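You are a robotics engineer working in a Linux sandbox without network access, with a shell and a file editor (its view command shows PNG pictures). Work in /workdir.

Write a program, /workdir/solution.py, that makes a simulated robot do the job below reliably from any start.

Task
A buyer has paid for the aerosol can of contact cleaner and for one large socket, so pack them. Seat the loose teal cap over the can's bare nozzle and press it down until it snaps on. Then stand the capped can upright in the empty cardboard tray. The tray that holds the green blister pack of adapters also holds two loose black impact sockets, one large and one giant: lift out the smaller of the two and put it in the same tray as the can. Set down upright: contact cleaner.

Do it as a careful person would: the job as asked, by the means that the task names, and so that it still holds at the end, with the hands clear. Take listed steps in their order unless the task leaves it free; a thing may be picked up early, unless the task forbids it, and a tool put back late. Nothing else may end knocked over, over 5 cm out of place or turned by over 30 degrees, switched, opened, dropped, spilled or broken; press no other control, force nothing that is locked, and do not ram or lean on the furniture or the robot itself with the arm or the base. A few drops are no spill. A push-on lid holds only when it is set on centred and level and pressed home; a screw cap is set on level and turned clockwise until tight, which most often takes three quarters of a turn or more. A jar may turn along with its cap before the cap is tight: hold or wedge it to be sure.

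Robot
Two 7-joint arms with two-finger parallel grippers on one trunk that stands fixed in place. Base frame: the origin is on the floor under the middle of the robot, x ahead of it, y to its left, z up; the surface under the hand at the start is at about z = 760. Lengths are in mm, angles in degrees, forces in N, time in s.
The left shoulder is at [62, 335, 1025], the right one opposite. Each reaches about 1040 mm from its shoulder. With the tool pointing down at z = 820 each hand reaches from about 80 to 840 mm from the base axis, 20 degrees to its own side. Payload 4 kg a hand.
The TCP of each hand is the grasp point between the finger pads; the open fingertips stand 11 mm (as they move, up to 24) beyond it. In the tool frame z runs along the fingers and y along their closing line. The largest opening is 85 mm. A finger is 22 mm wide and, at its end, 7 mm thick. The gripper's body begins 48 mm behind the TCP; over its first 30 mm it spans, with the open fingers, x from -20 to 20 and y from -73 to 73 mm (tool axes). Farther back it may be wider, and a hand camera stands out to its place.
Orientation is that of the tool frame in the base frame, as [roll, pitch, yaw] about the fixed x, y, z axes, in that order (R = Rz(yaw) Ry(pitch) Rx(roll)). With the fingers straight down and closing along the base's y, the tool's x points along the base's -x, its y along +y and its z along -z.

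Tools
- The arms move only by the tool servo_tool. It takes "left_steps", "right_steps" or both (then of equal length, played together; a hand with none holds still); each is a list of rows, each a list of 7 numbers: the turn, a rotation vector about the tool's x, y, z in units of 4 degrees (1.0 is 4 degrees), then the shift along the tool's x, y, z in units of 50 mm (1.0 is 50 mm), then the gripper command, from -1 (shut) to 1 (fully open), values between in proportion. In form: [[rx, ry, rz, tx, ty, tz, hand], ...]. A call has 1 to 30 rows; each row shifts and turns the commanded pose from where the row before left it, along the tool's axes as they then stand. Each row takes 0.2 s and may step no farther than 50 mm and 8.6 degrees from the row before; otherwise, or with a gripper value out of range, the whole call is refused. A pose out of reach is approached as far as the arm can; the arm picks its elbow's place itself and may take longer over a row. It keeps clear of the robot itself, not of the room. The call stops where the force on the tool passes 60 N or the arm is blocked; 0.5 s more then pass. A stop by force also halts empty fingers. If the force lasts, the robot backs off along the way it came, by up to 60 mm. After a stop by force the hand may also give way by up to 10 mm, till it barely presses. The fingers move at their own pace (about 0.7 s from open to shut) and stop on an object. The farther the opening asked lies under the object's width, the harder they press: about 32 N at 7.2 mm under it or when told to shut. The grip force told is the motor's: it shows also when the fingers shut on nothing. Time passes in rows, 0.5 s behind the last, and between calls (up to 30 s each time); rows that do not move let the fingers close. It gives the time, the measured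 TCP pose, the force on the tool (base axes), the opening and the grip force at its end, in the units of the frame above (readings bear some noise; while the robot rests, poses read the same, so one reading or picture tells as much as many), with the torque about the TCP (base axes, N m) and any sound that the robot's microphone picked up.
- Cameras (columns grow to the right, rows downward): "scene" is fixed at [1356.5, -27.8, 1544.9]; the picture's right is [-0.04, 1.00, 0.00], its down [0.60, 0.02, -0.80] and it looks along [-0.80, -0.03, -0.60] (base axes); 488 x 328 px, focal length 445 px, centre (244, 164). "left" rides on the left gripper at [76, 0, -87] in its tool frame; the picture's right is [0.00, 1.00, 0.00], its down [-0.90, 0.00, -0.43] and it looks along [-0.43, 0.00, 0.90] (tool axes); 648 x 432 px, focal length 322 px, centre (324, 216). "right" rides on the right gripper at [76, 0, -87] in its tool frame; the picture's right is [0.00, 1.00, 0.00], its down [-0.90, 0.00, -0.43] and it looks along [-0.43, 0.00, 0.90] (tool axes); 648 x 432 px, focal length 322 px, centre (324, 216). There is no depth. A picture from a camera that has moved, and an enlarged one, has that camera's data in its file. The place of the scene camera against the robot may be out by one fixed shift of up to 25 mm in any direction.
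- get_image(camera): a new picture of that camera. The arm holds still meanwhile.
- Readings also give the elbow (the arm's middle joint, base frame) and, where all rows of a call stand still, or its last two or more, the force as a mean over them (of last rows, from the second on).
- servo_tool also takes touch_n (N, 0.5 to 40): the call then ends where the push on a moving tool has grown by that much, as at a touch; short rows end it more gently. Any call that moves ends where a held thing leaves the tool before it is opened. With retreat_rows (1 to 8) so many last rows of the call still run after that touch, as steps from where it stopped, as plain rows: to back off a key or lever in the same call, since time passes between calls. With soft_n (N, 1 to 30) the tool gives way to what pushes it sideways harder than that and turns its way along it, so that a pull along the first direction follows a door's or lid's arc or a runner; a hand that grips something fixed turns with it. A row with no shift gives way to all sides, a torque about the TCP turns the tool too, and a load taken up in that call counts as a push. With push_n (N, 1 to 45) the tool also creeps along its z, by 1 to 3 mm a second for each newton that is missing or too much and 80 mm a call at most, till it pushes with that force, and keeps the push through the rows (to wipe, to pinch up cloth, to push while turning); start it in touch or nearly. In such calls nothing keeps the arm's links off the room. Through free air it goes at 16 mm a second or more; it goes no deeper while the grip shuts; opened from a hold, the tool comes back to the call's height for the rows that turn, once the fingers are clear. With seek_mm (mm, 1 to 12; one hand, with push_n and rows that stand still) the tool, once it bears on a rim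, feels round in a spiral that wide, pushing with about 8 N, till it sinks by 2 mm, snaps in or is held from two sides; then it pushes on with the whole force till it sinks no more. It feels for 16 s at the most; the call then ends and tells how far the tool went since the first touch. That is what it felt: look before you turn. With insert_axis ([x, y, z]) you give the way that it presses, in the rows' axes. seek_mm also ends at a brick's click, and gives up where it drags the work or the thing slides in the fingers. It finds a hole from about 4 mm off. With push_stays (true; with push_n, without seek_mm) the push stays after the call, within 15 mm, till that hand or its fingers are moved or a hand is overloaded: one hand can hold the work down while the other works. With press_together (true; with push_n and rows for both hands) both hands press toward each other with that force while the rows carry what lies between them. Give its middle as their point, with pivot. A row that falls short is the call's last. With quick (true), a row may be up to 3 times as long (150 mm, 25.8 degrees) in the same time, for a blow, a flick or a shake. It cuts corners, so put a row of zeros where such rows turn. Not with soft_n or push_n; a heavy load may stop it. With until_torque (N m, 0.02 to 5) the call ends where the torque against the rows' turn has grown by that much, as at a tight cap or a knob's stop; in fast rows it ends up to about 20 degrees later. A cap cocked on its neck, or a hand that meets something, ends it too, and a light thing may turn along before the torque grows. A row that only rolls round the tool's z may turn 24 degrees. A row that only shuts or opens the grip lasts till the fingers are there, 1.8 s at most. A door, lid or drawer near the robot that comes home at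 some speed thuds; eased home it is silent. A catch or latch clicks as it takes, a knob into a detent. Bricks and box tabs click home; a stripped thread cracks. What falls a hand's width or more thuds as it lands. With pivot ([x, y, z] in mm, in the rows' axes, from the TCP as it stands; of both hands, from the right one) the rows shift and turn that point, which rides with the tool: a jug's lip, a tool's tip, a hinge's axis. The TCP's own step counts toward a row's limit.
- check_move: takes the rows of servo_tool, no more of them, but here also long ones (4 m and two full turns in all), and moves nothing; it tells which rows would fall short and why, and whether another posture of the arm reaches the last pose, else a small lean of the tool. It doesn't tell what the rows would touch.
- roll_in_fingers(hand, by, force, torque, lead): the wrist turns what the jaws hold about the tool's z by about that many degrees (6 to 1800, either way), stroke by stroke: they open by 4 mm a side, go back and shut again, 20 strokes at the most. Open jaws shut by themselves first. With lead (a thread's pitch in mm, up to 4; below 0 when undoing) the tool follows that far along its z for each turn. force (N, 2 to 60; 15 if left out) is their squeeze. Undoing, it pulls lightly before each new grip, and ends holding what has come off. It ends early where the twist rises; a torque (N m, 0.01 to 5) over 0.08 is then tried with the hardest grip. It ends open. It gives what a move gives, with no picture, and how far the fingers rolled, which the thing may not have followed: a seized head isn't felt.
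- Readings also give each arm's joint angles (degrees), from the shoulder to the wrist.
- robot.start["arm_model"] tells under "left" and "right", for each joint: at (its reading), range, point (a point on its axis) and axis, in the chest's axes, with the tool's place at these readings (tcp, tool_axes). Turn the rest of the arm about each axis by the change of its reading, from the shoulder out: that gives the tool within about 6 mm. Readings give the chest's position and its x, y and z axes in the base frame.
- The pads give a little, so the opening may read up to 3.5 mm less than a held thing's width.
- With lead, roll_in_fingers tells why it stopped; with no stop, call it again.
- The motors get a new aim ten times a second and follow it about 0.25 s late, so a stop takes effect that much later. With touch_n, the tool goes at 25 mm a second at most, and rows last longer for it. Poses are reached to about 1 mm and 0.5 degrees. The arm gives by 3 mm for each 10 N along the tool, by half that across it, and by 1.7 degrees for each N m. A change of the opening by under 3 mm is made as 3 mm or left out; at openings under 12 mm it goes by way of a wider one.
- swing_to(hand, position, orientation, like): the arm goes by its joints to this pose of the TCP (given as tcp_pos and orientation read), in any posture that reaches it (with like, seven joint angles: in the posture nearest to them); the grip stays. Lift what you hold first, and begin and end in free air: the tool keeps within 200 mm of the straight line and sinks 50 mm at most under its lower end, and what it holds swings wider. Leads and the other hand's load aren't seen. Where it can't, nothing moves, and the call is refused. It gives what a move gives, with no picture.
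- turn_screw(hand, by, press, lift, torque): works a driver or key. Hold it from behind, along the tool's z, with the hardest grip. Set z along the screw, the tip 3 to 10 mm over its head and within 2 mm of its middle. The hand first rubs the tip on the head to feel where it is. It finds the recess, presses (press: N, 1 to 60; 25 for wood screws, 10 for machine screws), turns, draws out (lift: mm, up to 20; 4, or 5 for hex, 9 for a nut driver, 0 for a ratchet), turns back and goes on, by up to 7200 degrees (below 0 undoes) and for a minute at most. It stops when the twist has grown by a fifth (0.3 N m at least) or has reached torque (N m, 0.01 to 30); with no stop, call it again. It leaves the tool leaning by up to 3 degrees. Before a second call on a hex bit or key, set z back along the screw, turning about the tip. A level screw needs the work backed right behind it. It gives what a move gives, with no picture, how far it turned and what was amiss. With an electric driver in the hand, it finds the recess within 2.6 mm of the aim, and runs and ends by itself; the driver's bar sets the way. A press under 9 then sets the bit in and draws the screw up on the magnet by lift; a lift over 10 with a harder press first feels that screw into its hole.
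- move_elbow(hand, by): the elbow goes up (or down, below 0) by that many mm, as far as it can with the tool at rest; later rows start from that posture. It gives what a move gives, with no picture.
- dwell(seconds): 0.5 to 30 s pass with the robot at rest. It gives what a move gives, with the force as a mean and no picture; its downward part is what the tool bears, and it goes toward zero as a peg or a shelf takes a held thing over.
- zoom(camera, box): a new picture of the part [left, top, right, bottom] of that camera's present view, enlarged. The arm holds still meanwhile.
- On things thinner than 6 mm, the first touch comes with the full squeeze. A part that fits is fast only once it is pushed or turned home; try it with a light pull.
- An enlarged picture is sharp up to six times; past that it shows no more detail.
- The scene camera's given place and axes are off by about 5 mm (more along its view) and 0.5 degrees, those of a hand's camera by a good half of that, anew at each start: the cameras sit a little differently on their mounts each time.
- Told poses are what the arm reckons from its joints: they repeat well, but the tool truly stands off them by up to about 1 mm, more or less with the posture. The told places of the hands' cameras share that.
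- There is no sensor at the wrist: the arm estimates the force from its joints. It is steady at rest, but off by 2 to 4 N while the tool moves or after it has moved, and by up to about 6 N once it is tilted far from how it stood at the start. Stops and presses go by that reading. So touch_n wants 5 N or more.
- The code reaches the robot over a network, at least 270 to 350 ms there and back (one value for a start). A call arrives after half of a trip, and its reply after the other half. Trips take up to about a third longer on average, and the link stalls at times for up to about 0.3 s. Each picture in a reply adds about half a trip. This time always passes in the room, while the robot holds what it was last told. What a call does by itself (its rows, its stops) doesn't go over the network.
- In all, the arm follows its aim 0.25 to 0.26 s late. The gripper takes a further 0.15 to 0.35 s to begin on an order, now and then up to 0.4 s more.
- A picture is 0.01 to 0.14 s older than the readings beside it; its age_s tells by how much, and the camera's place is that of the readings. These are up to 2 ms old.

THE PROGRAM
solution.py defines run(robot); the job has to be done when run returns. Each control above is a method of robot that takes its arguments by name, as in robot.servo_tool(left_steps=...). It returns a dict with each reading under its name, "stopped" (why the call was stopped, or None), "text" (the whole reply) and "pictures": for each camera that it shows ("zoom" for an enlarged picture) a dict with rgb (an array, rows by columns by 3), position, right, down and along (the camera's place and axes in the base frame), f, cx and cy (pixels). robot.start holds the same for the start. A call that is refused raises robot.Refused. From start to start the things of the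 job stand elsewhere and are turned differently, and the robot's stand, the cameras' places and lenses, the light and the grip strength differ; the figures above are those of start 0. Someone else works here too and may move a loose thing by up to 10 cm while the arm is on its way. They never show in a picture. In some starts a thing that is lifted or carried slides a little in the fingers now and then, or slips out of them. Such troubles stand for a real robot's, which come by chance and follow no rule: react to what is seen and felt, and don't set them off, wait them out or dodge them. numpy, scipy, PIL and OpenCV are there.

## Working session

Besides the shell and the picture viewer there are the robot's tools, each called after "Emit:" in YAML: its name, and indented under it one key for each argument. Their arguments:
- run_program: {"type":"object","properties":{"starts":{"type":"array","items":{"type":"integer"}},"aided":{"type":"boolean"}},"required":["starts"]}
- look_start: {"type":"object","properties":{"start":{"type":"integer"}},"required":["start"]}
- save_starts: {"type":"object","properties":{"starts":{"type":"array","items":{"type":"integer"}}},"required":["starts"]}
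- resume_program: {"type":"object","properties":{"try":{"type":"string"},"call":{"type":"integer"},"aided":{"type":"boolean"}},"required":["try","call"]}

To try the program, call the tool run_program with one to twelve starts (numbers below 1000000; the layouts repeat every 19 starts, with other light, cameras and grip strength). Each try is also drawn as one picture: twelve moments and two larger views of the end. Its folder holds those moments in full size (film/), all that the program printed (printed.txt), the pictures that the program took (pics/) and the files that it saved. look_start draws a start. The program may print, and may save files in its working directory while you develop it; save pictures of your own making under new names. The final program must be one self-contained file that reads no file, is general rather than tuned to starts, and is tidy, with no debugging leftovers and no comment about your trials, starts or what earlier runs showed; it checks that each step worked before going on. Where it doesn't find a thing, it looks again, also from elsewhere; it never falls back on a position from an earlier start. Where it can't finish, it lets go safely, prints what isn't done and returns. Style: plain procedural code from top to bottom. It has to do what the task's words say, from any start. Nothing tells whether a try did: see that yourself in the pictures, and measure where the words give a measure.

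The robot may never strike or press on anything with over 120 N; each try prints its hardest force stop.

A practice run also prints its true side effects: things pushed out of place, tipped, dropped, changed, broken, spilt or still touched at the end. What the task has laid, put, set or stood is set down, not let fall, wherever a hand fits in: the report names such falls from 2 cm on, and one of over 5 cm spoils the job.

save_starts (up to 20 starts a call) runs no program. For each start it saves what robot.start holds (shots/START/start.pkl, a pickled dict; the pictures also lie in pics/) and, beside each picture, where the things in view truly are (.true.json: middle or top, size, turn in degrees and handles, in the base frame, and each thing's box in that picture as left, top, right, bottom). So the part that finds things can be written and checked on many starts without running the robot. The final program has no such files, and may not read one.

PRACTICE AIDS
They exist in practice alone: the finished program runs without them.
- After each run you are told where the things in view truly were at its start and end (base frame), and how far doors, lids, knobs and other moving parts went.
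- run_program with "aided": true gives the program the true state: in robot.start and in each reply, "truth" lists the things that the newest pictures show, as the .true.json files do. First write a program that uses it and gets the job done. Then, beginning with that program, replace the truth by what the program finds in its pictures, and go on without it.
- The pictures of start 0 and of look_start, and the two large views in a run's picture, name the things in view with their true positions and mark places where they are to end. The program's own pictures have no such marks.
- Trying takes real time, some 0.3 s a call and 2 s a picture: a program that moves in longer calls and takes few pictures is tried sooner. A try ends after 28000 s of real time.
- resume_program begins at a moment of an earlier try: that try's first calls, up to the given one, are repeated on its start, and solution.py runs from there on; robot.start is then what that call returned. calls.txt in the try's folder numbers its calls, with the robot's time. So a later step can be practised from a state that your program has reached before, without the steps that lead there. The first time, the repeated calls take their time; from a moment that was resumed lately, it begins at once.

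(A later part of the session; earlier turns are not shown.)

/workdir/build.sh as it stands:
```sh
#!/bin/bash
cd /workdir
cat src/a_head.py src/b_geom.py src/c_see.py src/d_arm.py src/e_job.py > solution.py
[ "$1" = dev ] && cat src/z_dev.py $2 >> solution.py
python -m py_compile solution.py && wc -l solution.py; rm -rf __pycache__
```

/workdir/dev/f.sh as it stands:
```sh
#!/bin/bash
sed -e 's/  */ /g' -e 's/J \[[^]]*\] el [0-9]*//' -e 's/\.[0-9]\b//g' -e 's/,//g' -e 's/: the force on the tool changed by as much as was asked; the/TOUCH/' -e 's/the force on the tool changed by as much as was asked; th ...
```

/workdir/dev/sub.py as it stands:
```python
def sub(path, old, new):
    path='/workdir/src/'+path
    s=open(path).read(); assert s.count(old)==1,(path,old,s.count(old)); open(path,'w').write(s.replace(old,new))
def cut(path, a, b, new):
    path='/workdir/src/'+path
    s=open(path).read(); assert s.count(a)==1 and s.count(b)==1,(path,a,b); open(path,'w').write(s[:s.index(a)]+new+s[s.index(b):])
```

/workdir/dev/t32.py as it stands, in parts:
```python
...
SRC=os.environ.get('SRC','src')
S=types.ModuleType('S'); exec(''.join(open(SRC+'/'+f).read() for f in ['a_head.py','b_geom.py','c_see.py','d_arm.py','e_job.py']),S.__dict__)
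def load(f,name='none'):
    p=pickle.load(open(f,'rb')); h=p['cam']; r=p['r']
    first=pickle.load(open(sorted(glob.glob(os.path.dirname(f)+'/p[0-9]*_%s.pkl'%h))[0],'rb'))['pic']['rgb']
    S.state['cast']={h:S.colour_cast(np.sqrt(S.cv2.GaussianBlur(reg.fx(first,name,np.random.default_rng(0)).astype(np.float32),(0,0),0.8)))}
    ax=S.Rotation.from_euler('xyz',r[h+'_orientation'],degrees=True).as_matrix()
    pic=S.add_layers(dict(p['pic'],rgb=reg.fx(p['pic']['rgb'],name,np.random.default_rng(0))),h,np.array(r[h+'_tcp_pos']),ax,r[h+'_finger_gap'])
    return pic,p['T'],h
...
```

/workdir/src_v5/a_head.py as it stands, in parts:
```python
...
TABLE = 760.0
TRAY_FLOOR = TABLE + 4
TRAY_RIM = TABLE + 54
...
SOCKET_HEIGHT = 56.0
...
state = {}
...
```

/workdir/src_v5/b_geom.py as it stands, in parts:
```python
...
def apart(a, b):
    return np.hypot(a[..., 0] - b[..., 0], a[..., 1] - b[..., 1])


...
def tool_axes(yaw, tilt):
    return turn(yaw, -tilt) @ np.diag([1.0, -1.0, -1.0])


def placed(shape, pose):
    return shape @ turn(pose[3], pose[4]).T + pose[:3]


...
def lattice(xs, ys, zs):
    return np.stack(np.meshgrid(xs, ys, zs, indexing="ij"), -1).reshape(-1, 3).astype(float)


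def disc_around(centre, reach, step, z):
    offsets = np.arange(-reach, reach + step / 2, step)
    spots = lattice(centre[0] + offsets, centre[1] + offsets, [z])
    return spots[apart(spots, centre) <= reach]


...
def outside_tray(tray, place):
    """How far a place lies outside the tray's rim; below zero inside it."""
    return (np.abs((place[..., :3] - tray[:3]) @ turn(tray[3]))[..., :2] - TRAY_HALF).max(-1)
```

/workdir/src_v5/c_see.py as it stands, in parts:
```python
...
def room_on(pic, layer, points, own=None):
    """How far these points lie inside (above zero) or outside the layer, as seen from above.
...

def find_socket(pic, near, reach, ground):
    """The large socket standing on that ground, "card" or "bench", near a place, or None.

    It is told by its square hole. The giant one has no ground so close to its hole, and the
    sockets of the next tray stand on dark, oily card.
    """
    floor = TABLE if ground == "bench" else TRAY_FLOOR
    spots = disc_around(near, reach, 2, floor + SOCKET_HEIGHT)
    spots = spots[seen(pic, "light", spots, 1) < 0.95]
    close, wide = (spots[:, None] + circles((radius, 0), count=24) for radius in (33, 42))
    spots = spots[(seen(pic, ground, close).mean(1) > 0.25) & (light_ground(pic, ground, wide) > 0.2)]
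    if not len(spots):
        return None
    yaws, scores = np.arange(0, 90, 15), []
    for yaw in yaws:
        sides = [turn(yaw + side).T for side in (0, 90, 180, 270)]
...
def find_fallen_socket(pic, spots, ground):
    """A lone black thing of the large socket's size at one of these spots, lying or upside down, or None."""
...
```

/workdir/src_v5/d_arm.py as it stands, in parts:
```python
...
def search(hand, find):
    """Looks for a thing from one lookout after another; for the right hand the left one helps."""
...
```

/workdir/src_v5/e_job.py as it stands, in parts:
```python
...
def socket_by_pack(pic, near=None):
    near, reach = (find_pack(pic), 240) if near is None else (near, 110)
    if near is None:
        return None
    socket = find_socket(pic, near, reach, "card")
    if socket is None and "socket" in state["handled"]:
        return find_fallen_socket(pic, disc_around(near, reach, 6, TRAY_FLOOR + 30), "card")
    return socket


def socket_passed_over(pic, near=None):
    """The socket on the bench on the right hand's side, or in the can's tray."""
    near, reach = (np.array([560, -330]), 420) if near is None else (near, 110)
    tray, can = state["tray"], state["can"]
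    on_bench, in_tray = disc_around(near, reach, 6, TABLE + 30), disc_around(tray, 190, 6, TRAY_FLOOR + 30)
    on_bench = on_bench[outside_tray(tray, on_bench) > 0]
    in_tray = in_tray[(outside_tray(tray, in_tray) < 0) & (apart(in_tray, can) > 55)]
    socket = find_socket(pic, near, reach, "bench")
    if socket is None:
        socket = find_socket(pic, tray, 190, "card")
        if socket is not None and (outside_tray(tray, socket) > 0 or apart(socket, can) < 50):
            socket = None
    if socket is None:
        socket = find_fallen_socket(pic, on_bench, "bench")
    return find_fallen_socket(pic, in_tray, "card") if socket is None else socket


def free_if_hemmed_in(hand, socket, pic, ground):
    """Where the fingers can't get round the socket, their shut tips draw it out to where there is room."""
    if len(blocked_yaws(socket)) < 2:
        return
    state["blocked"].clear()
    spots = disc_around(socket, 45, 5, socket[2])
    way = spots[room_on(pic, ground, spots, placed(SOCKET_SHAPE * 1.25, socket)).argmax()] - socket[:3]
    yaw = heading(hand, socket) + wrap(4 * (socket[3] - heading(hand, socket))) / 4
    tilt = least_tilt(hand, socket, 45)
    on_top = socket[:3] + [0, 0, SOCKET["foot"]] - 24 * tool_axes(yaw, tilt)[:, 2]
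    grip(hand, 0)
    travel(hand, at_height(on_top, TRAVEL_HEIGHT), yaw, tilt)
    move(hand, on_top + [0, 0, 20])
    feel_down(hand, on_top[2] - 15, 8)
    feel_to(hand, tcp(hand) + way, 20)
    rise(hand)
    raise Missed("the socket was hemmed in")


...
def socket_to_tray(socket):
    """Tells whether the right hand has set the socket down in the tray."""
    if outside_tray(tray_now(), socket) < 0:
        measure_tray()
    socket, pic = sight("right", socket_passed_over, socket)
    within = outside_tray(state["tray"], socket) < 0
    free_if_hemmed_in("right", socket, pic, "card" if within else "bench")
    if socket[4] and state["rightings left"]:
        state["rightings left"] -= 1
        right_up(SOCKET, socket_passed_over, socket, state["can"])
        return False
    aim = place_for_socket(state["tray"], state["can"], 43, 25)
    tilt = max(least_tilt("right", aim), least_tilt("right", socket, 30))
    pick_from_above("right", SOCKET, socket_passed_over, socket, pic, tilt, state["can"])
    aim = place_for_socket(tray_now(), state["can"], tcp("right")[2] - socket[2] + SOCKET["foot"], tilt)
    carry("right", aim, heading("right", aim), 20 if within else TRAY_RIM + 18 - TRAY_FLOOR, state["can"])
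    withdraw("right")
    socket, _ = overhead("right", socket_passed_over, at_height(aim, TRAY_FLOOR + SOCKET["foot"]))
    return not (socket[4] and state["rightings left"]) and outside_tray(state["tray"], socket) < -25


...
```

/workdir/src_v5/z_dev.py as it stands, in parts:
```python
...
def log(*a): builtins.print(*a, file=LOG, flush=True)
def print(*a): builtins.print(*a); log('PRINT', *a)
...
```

Emit:
run_program:
  starts: [1038,1039,1040,1041,1042]
  aided: true

```text
start 1038: the program ran to its end; ended at 392 s after 216 calls; force stops 0; side effects: none; picture: runs/039_start1038/film.png
truly, at the start (base frame, mm): contact cleaner can middle [658.0, -130.0, 841.0], turned 12.0 degrees; sold tray top [800.0, -310.0, 764.0], turned -90.0 degrees; large impact socket middle [637.0, 275.0, 792.0], turned -52.0 degrees; socket middle [468.0, 111.0, 794.0], turned -21.0 degrees; impact socket middle [480.0, 36.0, 794.0], turned -34.0 degrees; socket middle [537.0, 130.0, 796.0], turned -86.0 degrees; sliding t-bar middle [604.0, 184.0, 838.0], turned 175.0 degrees; impact socket middle [570.0, 55.0, 796.0], turned -4.0 degrees; sliding head middle [617.0, 183.0, 838.0], slid to 0.0 (shut -171.0, open 197.0); impact socket middle [597.0, 116.0, 795.0], turned -17.0 degrees; heavy socket tray middle [601.0, 68.0, 790.0], turned -90.0 degrees; drive adapter middle [687.0, 151.0, 827.0], turned -6.0 degrees; impact socket middle [648.0, 136.0, 790.0], turned -59.0 degrees; impact socket middle [663.0, 24.0, 794.0], turned -57.0 degrees; impact socket middle [687.0, 86.0, 794.0], turned -26.0 degrees; lid middle [510.0, -300.0, 783.0], turned -90.0 degrees
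truly, at the end (base frame, mm): contact cleaner can middle [855.0, -311.0, 844.0], turned -26.0 degrees; sold tray top [797.0, -311.0, 764.0], turned -89.0 degrees; large impact socket middle [719.0, -273.0, 792.0], turned 165.0 degrees; lid middle [855.0, -311.0, 916.0], turned -114.0 degrees; sliding head middle [617.0, 183.0, 838.0], slid to 0.0 (shut -171.0, open 197.0); sliding t-bar middle [604.0, 184.0, 838.0], turned 175.0 degrees; drive adapter middle [687.0, 151.0, 827.0], turned -6.0 degrees; impact socket middle [597.0, 116.0, 795.0], turned -17.0 degrees; impact socket middle [570.0, 55.0, 796.0], turned -4.0 degrees; socket middle [537.0, 130.0, 796.0], turned -86.0 degrees; impact socket middle [648.0, 136.0, 790.0], turned -59.0 degrees; sold tray middle [797.0, -311.0, 787.0], turned -89.0 degrees; impact socket middle [687.0, 86.0, 794.0], turned -26.0 degrees; impact socket middle [663.0, 24.0, 794.0], turned -57.0 degrees; drive adapter middle [726.0, 163.0, 810.0], turned -77.0 degrees; heavy socket tray middle [601.0, 68.0, 790.0], turned -90.0 degrees
truly, parts that move: sliding head slides from -171 (shut) to 197 (open) mm: 0 at the start, 0 to 0 on the way, 0 at the end
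Trying again: forced drop
Trying again: the socket was hemmed in
Done: the capped can and the large socket stand in the tray.

start 1039: the program ran to its end; ended at 537 s after 287 calls; force stops 0; side effects: none; picture: runs/039_start1039/film.png
truly, at the start (base frame, mm): contact cleaner can middle [410.0, -85.0, 841.0], turned -79.0 degrees; sold tray top [750.0, -260.0, 764.0], turned -90.0 degrees; large impact socket middle [587.0, 325.0, 792.0], turned -52.0 degrees; impact socket middle [430.0, 86.0, 794.0], turned -34.0 degrees; socket middle [418.0, 161.0, 794.0], turned -21.0 degrees; socket middle [487.0, 180.0, 796.0], turned -86.0 degrees; impact socket middle [520.0, 105.0, 796.0], turned -4.0 degrees; sliding t-bar middle [554.0, 234.0, 838.0], turned 175.0 degrees; sliding head middle [567.0, 233.0, 838.0], slid to 0.0 (shut -171.0, open 197.0); impact socket middle [547.0, 166.0, 795.0], turned -17.0 degrees; lid middle [460.0, -250.0, 783.0], turned -90.0 degrees; heavy socket tray middle [551.0, 118.0, 790.0], turned -90.0 degrees; drive adapter middle [637.0, 201.0, 827.0], turned -6.0 degrees; impact socket middle [613.0, 74.0, 794.0], turned -57.0 degrees; impact socket middle [598.0, 186.0, 790.0], turned -59.0 degrees; impact socket middle [637.0, 136.0, 794.0], turned -26.0 degrees
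truly, at the end (base frame, mm): contact cleaner can middle [806.0, -261.0, 844.0], turned -154.0 degrees; sold tray top [750.0, -260.0, 764.0], turned -90.0 degrees; large impact socket middle [671.0, -220.0, 792.0], turned -20.0 degrees; lid middle [806.0, -261.0, 916.0], turned -139.0 degrees; drive adapter middle [637.0, 201.0, 827.0], turned -6.0 degrees; sliding head middle [567.0, 233.0, 838.0], slid to 0.0 (shut -171.0, open 197.0); sliding t-bar middle [554.0, 234.0, 838.0], turned 175.0 degrees; impact socket middle [613.0, 74.0, 794.0], turned -57.0 degrees; impact socket middle [637.0, 136.0, 794.0], turned -26.0 degrees; impact socket middle [520.0, 105.0, 796.0], turned -4.0 degrees; impact socket middle [547.0, 166.0, 795.0], turned -17.0 degrees; sold tray middle [750.0, -260.0, 787.0], turned -90.0 degrees; impact socket middle [598.0, 186.0, 790.0], turned -59.0 degrees; drive adapter middle [676.0, 213.0, 810.0], turned -77.0 degrees; impact socket middle [699.0, 63.0, 794.0], turned -71.0 degrees; impact socket middle [707.0, 130.0, 791.0], turned -55.0 degrees
truly, parts that move: sliding head slides from -171 (shut) to 197 (open) mm: 0 at the start, 0 to 0 on the way, 0 at the end
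Trying again: the fingers came down on something
Trying again: the fingers came down on something
Trying again: the socket was hemmed in
Trying again: forced drop
Trying again: the socket was hemmed in
Done: the capped can and the large socket stand in the tray.

start 1040: the program ran to its end; ended at 486 s after 274 calls; force stops 0; side effects: none; picture: runs/039_start1040/film.png
truly, at the start (base frame, mm): contact cleaner can middle [475.0, -216.0, 841.0], turned 101.0 degrees; sold tray top [750.0, -360.0, 764.0], turned -90.0 degrees; large impact socket middle [587.0, 225.0, 792.0], turned -52.0 degrees; sliding t-bar middle [554.0, 134.0, 838.0], turned 175.0 degrees; sliding head middle [567.0, 133.0, 838.0], slid to 0.0 (shut -171.0, open 197.0); drive adapter middle [637.0, 101.0, 827.0], turned -6.0 degrees; impact socket middle [547.0, 66.0, 795.0], turned -17.0 degrees; impact socket middle [520.0, 5.0, 796.0], turned -4.0 degrees; socket middle [487.0, 80.0, 796.0], turned -86.0 degrees; impact socket middle [598.0, 86.0, 790.0], turned -59.0 degrees; impact socket middle [613.0, -26.0, 794.0], turned -57.0 degrees; impact socket middle [637.0, 36.0, 794.0], turned -26.0 degrees; heavy socket tray middle [551.0, 19.0, 790.0], turned -90.0 degrees; impact socket middle [430.0, -14.0, 794.0], turned -34.0 degrees; socket middle [418.0, 61.0, 794.0], turned -21.0 degrees; drive adapter middle [676.0, 113.0, 810.0], turned -77.0 degrees
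truly, at the end (base frame, mm): contact cleaner can middle [803.0, -362.0, 844.0], turned 38.0 degrees; sold tray top [748.0, -360.0, 764.0], turned -90.0 degrees; large impact socket middle [670.0, -400.0, 792.0], turned -25.0 degrees; lid middle [803.0, -362.0, 916.0], turned -163.0 degrees; sliding head middle [567.0, 133.0, 838.0], slid to 0.0 (shut -171.0, open 197.0); sliding t-bar middle [554.0, 134.0, 838.0], turned 175.0 degrees; drive adapter middle [637.0, 101.0, 827.0], turned -6.0 degrees; drive adapter middle [676.0, 113.0, 810.0], turned -77.0 degrees; impact socket middle [598.0, 86.0, 790.0], turned -59.0 degrees; impact socket middle [547.0, 66.0, 795.0], turned -17.0 degrees; impact socket middle [637.0, 36.0, 794.0], turned -26.0 degrees; sold tray middle [748.0, -360.0, 787.0], turned -90.0 degrees; flat screwdriver middle [867.0, 186.0, 873.0], turned 3.0 degrees; impact socket middle [679.0, 74.0, 789.0], turned -77.0 degrees; socket middle [487.0, 80.0, 796.0], turned -86.0 degrees; flat screwdriver middle [847.0, 182.0, 841.0], turned 3.0 degrees
truly, parts that move: sliding head slides from -171 (shut) to 197 (open) mm: 0 at the start, 0 to 0 on the way, 0 at the end
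Trying again: forced drop
Trying again: the socket was hemmed in
Done: the capped can and the large socket stand in the tray.

start 1041: the program ran to its end; ended at 374 s after 207 calls; force stops 0; side effects: none; picture: runs/039_start1041/film.png
truly, at the start (base frame, mm): contact cleaner can middle [436.0, -146.0, 841.0], turned 27.0 degrees; sold tray top [750.0, -310.0, 764.0], turned -90.0 degrees; large impact socket middle [587.0, 275.0, 792.0], turned -52.0 degrees; lid middle [460.0, -300.0, 783.0], turned -90.0 degrees; impact socket middle [430.0, 36.0, 794.0], turned -34.0 degrees; impact socket middle [520.0, 55.0, 796.0], turned -4.0 degrees; sliding t-bar middle [554.0, 184.0, 838.0], turned 175.0 degrees; sliding head middle [567.0, 183.0, 838.0], slid to 0.0 (shut -171.0, open 197.0); socket middle [418.0, 111.0, 794.0], turned -21.0 degrees; socket middle [487.0, 130.0, 796.0], turned -86.0 degrees; impact socket middle [547.0, 116.0, 795.0], turned -17.0 degrees; impact socket middle [613.0, 24.0, 794.0], turned -57.0 degrees; drive adapter middle [637.0, 151.0, 827.0], turned -6.0 degrees; heavy socket tray middle [551.0, 68.0, 790.0], turned -90.0 degrees; ratchet handle middle [745.0, -525.0, 777.0], turned 0.0 degrees; flat screwdriver middle [745.0, -610.0, 776.0], turned 0.0 degrees
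truly, at the end (base frame, mm): contact cleaner can middle [805.0, -313.0, 844.0], turned -47.0 degrees; sold tray top [750.0, -310.0, 764.0], turned -90.0 degrees; large impact socket middle [671.0, -272.0, 792.0], turned -125.0 degrees; lid middle [805.0, -313.0, 916.0], turned -143.0 degrees; sliding head middle [567.0, 183.0, 838.0], slid to 0.0 (shut -171.0, open 197.0); sliding t-bar middle [554.0, 184.0, 838.0], turned 175.0 degrees; drive adapter middle [637.0, 151.0, 827.0], turned -6.0 degrees; impact socket middle [637.0, 86.0, 794.0], turned -26.0 degrees; impact socket middle [547.0, 116.0, 795.0], turned -17.0 degrees; drive adapter middle [676.0, 163.0, 810.0], turned -77.0 degrees; impact socket middle [598.0, 136.0, 790.0], turned -59.0 degrees; impact socket middle [613.0, 24.0, 794.0], turned -57.0 degrees; impact socket middle [520.0, 55.0, 796.0], turned -4.0 degrees; sold tray middle [750.0, -310.0, 787.0], turned -90.0 degrees; impact socket middle [679.0, 124.0, 789.0], turned -77.0 degrees; socket middle [487.0, 130.0, 796.0], turned -86.0 degrees
truly, parts that move: sliding head slides from -171 (shut) to 197 (open) mm: 0 at the start, 0 to 0 on the way, 0 at the end; pliers handle turns from 0 (shut) to 32 (open) degrees: 0.8 at the start, 0.8 to 0.8 on the way, 0.8 at the end
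Trying again: forced drop
Trying again: the socket was hemmed in
Done: the capped can and the large socket stand in the tray.

start 1042: the program ran to its end; ended at 457 s after 250 calls; force stops 0; side effects: none; picture: runs/039_start1042/film.png
truly, at the start (base frame, mm): contact cleaner can middle [559.0, -142.0, 841.0], turned -89.0 degrees; sold tray top [800.0, -260.0, 764.0], turned -90.0 degrees; large impact socket middle [637.0, 325.0, 792.0], turned -52.0 degrees; impact socket middle [480.0, 86.0, 794.0], turned -34.0 degrees; socket middle [468.0, 161.0, 794.0], turned -21.0 degrees; lid middle [510.0, -250.0, 783.0], turned -90.0 degrees; socket middle [537.0, 180.0, 796.0], turned -86.0 degrees; impact socket middle [570.0, 105.0, 796.0], turned -4.0 degrees; sliding t-bar middle [604.0, 234.0, 838.0], turned 175.0 degrees; sliding head middle [617.0, 233.0, 838.0], slid to 0.0 (shut -171.0, open 197.0); impact socket middle [597.0, 166.0, 795.0], turned -17.0 degrees; heavy socket tray middle [601.0, 118.0, 790.0], turned -90.0 degrees
truly, at the end (base frame, mm): contact cleaner can middle [856.0, -263.0, 844.0], turned -155.0 degrees; large impact socket middle [658.0, -145.0, 843.0], turned 157.0 degrees; sliding t-bar middle [604.0, 234.0, 838.0], turned 175.0 degrees; sliding head middle [617.0, 233.0, 838.0], slid to 0.0 (shut -171.0, open 197.0); socket middle [537.0, 180.0, 796.0], turned -86.0 degrees; drive adapter middle [687.0, 201.0, 827.0], turned -6.0 degrees; impact socket middle [570.0, 105.0, 796.0], turned -4.0 degrees; impact socket middle [597.0, 166.0, 795.0], turned -17.0 degrees; socket middle [468.0, 161.0, 794.0], turned -21.0 degrees; impact socket middle [480.0, 86.0, 794.0], turned -34.0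 degrees; impact socket middle [648.0, 186.0, 790.0], turned -59.0 degrees; heavy socket tray middle [601.0, 118.0, 790.0], turned -90.0 degrees; impact socket middle [663.0, 74.0, 794.0], turned -57.0 degrees; impact socket middle [687.0, 136.0, 794.0], turned -26.0 degrees; drive adapter middle [726.0, 213.0, 810.0], turned -77.0 degrees; extension bar middle [644.0, 222.0, 774.0], turned 178.0 degrees
truly, parts that move: sliding head slides from -171 (shut) to 197 (open) mm: 0 at the start, 0 to 0 on the way, 0 at the end; pliers handle turns from 0 (shut) to 32 (open) degrees: 13 at the start, 13 to 13 on the way, 13 at the end
Trying again: the can slid in the fingers
Trying again: forced drop
Trying again: the thing isn't where it was seen
Trying again: the thing isn't where it was seen
Trying again: the thing isn't where it was seen
Trying again: the thing isn't where it was seen
Trying again: the large socket isn't to be seen
Trying again: the large socket isn't to be seen
Stopped: the large socket isn't to be seen. Not done: put the socket in the tray; check the tray.
```

```bash
cd /workdir && n=$(grep -n "forced drop" runs/039_start1042/log.txt | cut -d: -f1); sed -n "$((n-4)),$((n+24))p" runs/039_start1042/log.txt | grep -v "^    t[0-9]" | sed -e 's/\.0\b//g' -e 's/, / /g' | cut -c1-130; python - <<'E'
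import pickle,glob,re,numpy as np,cv2
L=open('runs/039_start1042/log.txt').read(); ns=[int(x) for x in dict.fromkeys(re.findall(r"'pic(\d+)'",L[L.index('forced drop'):]))][:3]
ims=[pickle.load(open(glob.glob('runs/039_start1042/p%03d_*.pkl'%n)[0],'rb'))['pic']['rgb'][...,::-1] for n in ns]; print(ns)
cv2.imwrite('/tmp/b.png',cv2.resize(np.hstack(ims),None,fx=.7,fy=.7,interpolation=cv2.INTER_AREA))
E
n=$(grep -n "came down" runs/039_start1039/log.txt | head -1 | cut -d: -f1); sed -n "$((n-22)),$((n+62))p" runs/039_start1039/log.txt | grep "truth\|PRINT\|roomiest\|changed" | sed -e 's/\.0\b//g' -e 's/, / /g' -e 's/ F .*//' | cut -c1-130
```

```text
        truth sock [ 658. -144.  860.] tilt 0 yaw 158
FORCED -10
        truth sock [ 658. -145.  843.] tilt 0 yaw 157
PRINT Trying again: forced drop
   find_socket ['pic55' [560 -330] 420 'bench'] -> None 0.7s
   find_socket ['pic55' [800.4 -261.4 787 0 0] 190 'card'] -> None 0.2s
   find_fallen_socket ['pic55' 'arr' 'bench'] -> None 0.4s
   find_fallen_socket ['pic55' 'arr' 'card'] -> [671.7 -126.7 794 151.8 90] 0.1s
   find_socket ['pic57' [671.7 -126.7 794 151.8 90] 110 'bench'] -> None 0.1s
   find_socket ['pic57' [800.4 -261.4 787 0 0] 190 'card'] -> None 0.2s
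   find_fallen_socket ['pic57' 'arr' 'bench'] -> None 0.2s
   find_fallen_socket ['pic57' 'arr' 'card'] -> None 0.2s
PRINT Trying again: the thing isn't where it was seen
   find_socket ['pic58' [560 -330] 420 'bench'] -> None 0.8s
   find_socket ['pic58' [800.4 -261.4 787 0 0] 190 'card'] -> None 0.3s
   find_fallen_socket ['pic58' 'arr' 'bench'] -> None 0.4s
   find_fallen_socket ['pic58' 'arr' 'card'] -> [672.1 -127.3 794 151.7 90] 0.2s
   find_socket ['pic60' [672.1 -127.3 794 151.7 90] 110 'bench'] -> None 0.1s
[55, 57, 58]
   roomiest_yaw ['left' 'socket' 'pic42' [587.5 325.4 792 37.1 0] [587.5 325.4 807] 10 None] -> 107.1 0.0s
    t170.8 l [588.4 325.7 827.4] [107.2 9.8]
PRINT Trying again: the fingers came down on something
   roomiest_yaw ['left' 'socket' 'pic45' [587.6 325.3 792 36.9 0] [587.6 325.3 807] 10 None] -> 11.9 0.0s
    t189.5 l [587.7 326.5 849.7] [11.6 9.9]
PRINT Trying again: the fingers came down on something
        truth sock [614. 329. 792.] tilt 0 yaw -52
PRINT Trying again: the socket was hemmed in
   roomiest_yaw ['left' 'socket' 'pic50' [615.2 330.2 792 36.4 0] [615.2 330.2 807] 10 None] -> -58.6 0.0s
        truth sock [614. 329. 921.] tilt 1 yaw -52
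        truth sock [675. -67. 874.] tilt 1 yaw -26
        truth sock [676. -68. 789.] tilt 1 yaw -26
    t246.7 l [675.5 -65.9 804.6] [-33.4 10.2]
        truth sock [676. -67. 788.] tilt 0 yaw -26
```

View /tmp/b.png

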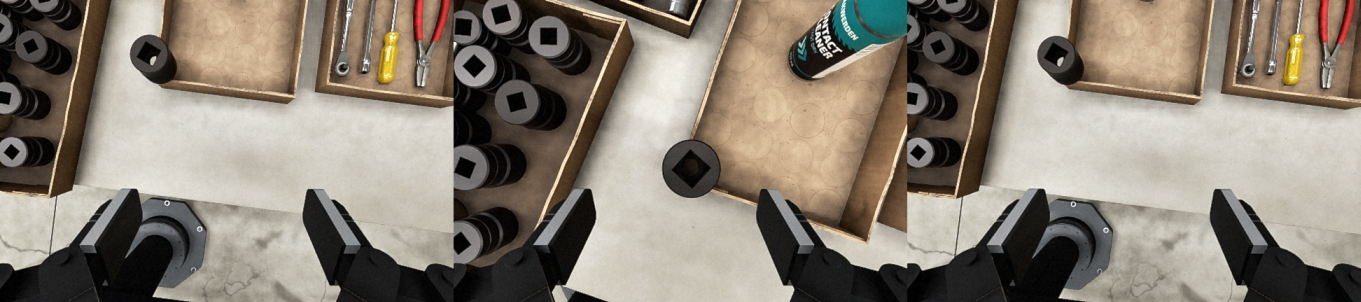

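```bash
cd /workdir && export OMP_NUM_THREADS=1 OPENBLAS_NUM_THREADS=1; python - <<'E'
import sys; sys.path.insert(0,'dev')
from sub import *
sub('c_see.py','''def find_socket(pic, near, reach, ground):
    """The large socket standing on that ground, "card" or "bench", near a place, or None.
''','''def find_socket(pic, near, reach, ground, floor):
    """The large socket standing at that height near a place, with "card" or "bench" round it, or None.
''')
sub('c_see.py','''    floor = TABLE if ground == "bench" else TRAY_FLOOR
    spots = disc_around(near, reach, 2, floor + SOCKET_HEIGHT)''','''    spots = disc_around(near, reach, 2, floor + SOCKET_HEIGHT)''')
sub('e_job.py','''    socket = find_socket(pic, near, reach, "card")''','''    socket = find_socket(pic, near, reach, "card", TRAY_FLOOR)''')
cut('e_job.py','def socket_passed_over','def free_if_hemmed_in','''def socket_passed_over(pic, near=None):
    """The socket on the bench on the right hand's side, in the can's tray or perched on its rim."""
    near, reach = (np.array([560, -330]), 420) if near is None else (near, 110)
    tray, can = state["tray"], state["can"]
    socket = find_socket(pic, near, reach, "bench", TABLE)
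    if socket is not None:
        return socket
    for ground, floor, least, most in (("card", TRAY_FLOOR, -np.inf, 0), ("bench", TRAY_RIM, -30, 10)):
        socket = find_socket(pic, tray, 210, ground, floor)
        if socket is not None and least < outside_tray(tray, socket) < most and apart(socket, can) > 50:
            return socket
    on_bench, in_tray = disc_around(near, reach, 6, TABLE + 30), disc_around(tray, 190, 6, TRAY_FLOOR + 30)
    socket = find_fallen_socket(pic, on_bench[outside_tray(tray, on_bench) > 0], "bench")
    if socket is not None:
        return socket
    return find_fallen_socket(pic, in_tray[(outside_tray(tray, in_tray) < 0) & (apart(in_tray, can) > 55)], "card")


''')
sub('e_job.py','''    within = outside_tray(state["tray"], socket) < 0
''','''    within = outside_tray(state["tray"], socket) < 0 and socket[2] < TRAY_RIM
''')
E
grep -n "def socket_passed_over" -B3 -A22 src/e_job.py | tail -8; python - <<'E'
import sys; sys.path.insert(0,'dev')
from t32 import *
for n in (55,57,58,60):
    pic,T,h=load(glob.glob('runs/039_start1042/p%03d_*.pkl'%n)[0]); S.state.update(tray=np.array([800.4,-261.4,787,0,0]),can=np.array([856,-263,917,0,0]))
    print(n,np.round(S.socket_passed_over(pic),1) if S.socket_passed_over(pic) is not None else None)
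import re
rows=[]
for d in sorted(glob.glob('runs/0[23]*_start*/log.txt')):
    t=open(d).read(); m=re.search(r"roomiest_yaw \['left', 'socket', '(pic\d+)', \[([\d.]+), ([\d.]+).*-> ([-\d.]+)",t)
    if not m or int(d[5:8])<26: continue
    rest=t[m.end():]; seg=rest[:rest.index('gap 5')] if 'gap 5' in rest else rest
    rows.append((round(float(m[4])),'X' if 'changed by as much' in seg else '.',round(float(m[2])/50)*50-13,round(float(m[3])/25)*25,d[5:-8].replace('_start',':')+':'+m[1]))
print(' '.join('%d%s'%r[:2] for r in sorted(rows))); print([r for r in rows if r[1]=='X'])
E
```

```text
259-    return find_fallen_socket(pic, in_tray[(outside_tray(tray, in_tray) < 0) & (apart(in_tray, can) > 55)], "card")
260-
261-
262-def free_if_hemmed_in(hand, socket, pic, ground):
263-    """Where the fingers can't get round the socket, their shut tips draw it out to where there is room."""
264-    if len(blocked_yaws(socket)) < 2:
265-        return
266-    state["blocked"].clear()
55 [ 658.6 -144.5  842.    65.8    0. ]
57 [ 657.6 -145.4  842.    67.6    0. ]
58 [ 658.7 -145.   842.    65.8    0. ]
60 [ 657.9 -145.2  842.    67.3    0. ]
-63. -63. -63. -63. -63. -63. -62. -62. -62. -62. -62. -62. -62. -62. -62. -62. -62. -62. -61. -61. -61. -61. -60. -60. -58. -58. -58. -58. -58. -57. -57. 103X 107. 107. 107. 107. 107X 108. 108. 108. 108. 108. 109. 109. 112. 112. 112. 112. 113. 113. 113. 113. 113. 113. 113. 113. 113. 113. 113. 114. 114.
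[(103, 'X', 687, 275, '030:45:pic42'), (107, 'X', 587, 325, '039:1039:pic42')]
```

```bash
cd /workdir && export OMP_NUM_THREADS=1 OPENBLAS_NUM_THREADS=1; cat > dev/t37.py <<'E'
import sys,re; sys.path.insert(0,'dev')
from t32 import *
def prof(d):
    t=open(d).read(); m=re.search(r"roomiest_yaw \['left', 'socket', 'pic(\d+)', (\[.*?\]), (\[.*?\]).*-> ([-\d.]+)",t)
    if not m: return None
    pic,T,h=load(glob.glob(os.path.dirname(d)+'/p%03d_*.pkl'%int(m[1]))[0]); thing,position=np.array(eval(m[2])),np.array(eval(m[3])); kind=S.SOCKET
    fingers = S.lattice([-11, 11], np.array([-1, 1]) * (kind["open"] / 2 + 11), [0])
    knuckles = S.lattice([-14, 14], np.array([-1, 1]) * (kind["open"] / 2 + 34), [-40])
    body = np.vstack([fingers, fingers - [0, 0, 30], knuckles, knuckles * [1, 0.8, 1]])
    yaws=thing[3]-37+np.r_[np.arange(-83,-40,5),np.arange(92,130,5)]
    bodies = np.array([body @ S.tool_axes(yaw, 10).T + position for yaw in yaws])
    own = S.placed(kind["outline"] * [1.25, 1.25, 1.1], thing)
    room = np.maximum(*(S.room_on(pic, g, bodies, own).min(1) for g in ("bench", "brown")))
    return d[5:-8],float(m[4]),room
print(' '*22,np.r_[np.arange(-83,-40,5),np.arange(92,130,5)].tolist())
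for d in ['runs/030_start45','runs/039_start1039','runs/037_start1023']+sorted(glob.glob('runs/038*'))[:7]:
    r=prof(d+'/log.txt'); print('%-14s %6.0f'%r[:2],' '.join('%4.0f'%v for v in r[2]))
E
python dev/t37.py; n=$(grep -n "came down" runs/037_start1023/log.txt | head -1 | cut -d: -f1); sed -n "$((n-9)),$((n+1))p" runs/037_start1023/log.txt | sed -e 's/\.0\b//g' -e 's/, / /g' -e 's/ F .*//' | cut -c1-130 | tail -7
```

```text
                       [-83, -78, -73, -68, -63, -58, -53, -48, -43, 92, 97, 102, 107, 112, 117, 122, 127]
030_start45       103   -2    6   11    9    3   -4   -9   -4   -1    7   13   15    9    4    1    1    1
039_start1039     107  -13  -16   -9   -7   -2   -3   -6   -9  -10  -15   -9   -4    1   -0   -1   -5   -2
037_start1023     112   -7  -10   -8   -7   -2   -3   -7   -9  -11   -8   -8   -3    2    5   -1   -5   -2
038_start1026     109  -11  -14  -10   -6   -0   -3   -6   -8  -10  -13   -7   -2    2    3   -2   -4   -3
038_start1027     -61   -7   -9   -8   -6    1   -4   -7   -9  -11   -7   -7   -2    2    3   -2   -3   -3
038_start1028     113   -6   -9   -7   -6   -1   -3   -8  -10  -12   -9   -7   -3    1    3   -3   -2   -4
038_start1029     114  -15  -13  -11   -6   -1   -3   -8  -10  -12  -13   -7   -2    1    3   -3   -3   -4
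038_start1030     -63  -14  -16  -12   -7   -2   -3   -6   -9  -11  -15   -9   -4    1    5   -1   -5   -2
038_start1031     -60  -11  -14  -12   -9   -3    1   -4   -7   -9  -14  -11   -5    0    4    2   -4   -3
038_start1032     -62  -17  -15  -11   -8   -3   -3   -8  -10  -13  -14   -9   -4    1    3   -3   -6   -3
    t206.9 r [599.5 -75.3 986.2] [78 0]
    t208.4 r [597.6 -74.9 872.4] [78.1 0.1]
   find_socket ['pic46' [598.7 -75.1 788 68.3 0] 110 'bench'] -> [598.9 -75.8 788 68.4 0] 0.1s
    t212.5 r [602 -75.6 828.4] [77.8 0.4]
        truth sock [664. -67. 788.] tilt 0 yaw 158
PRINT Trying again: the fingers came down on something
    t214.7 r [601.2 -75.8 898] [77.9 0.3]
```

```bash
cd /workdir && ./build.sh && wc -l solution.py && awk 'length>120' solution.py | head && grep -n -i -E "truth|open\(|pickle|log\.txt|debug|imwrite|\.save\(" solution.py | head; python -m pyflakes solution.py 2>&1 | head; python -c "import ast;ast.parse(open('solution.py').read())"
```

```text
1324 solution.py
1324 solution.py
python3.13: No module named pyflakes
```

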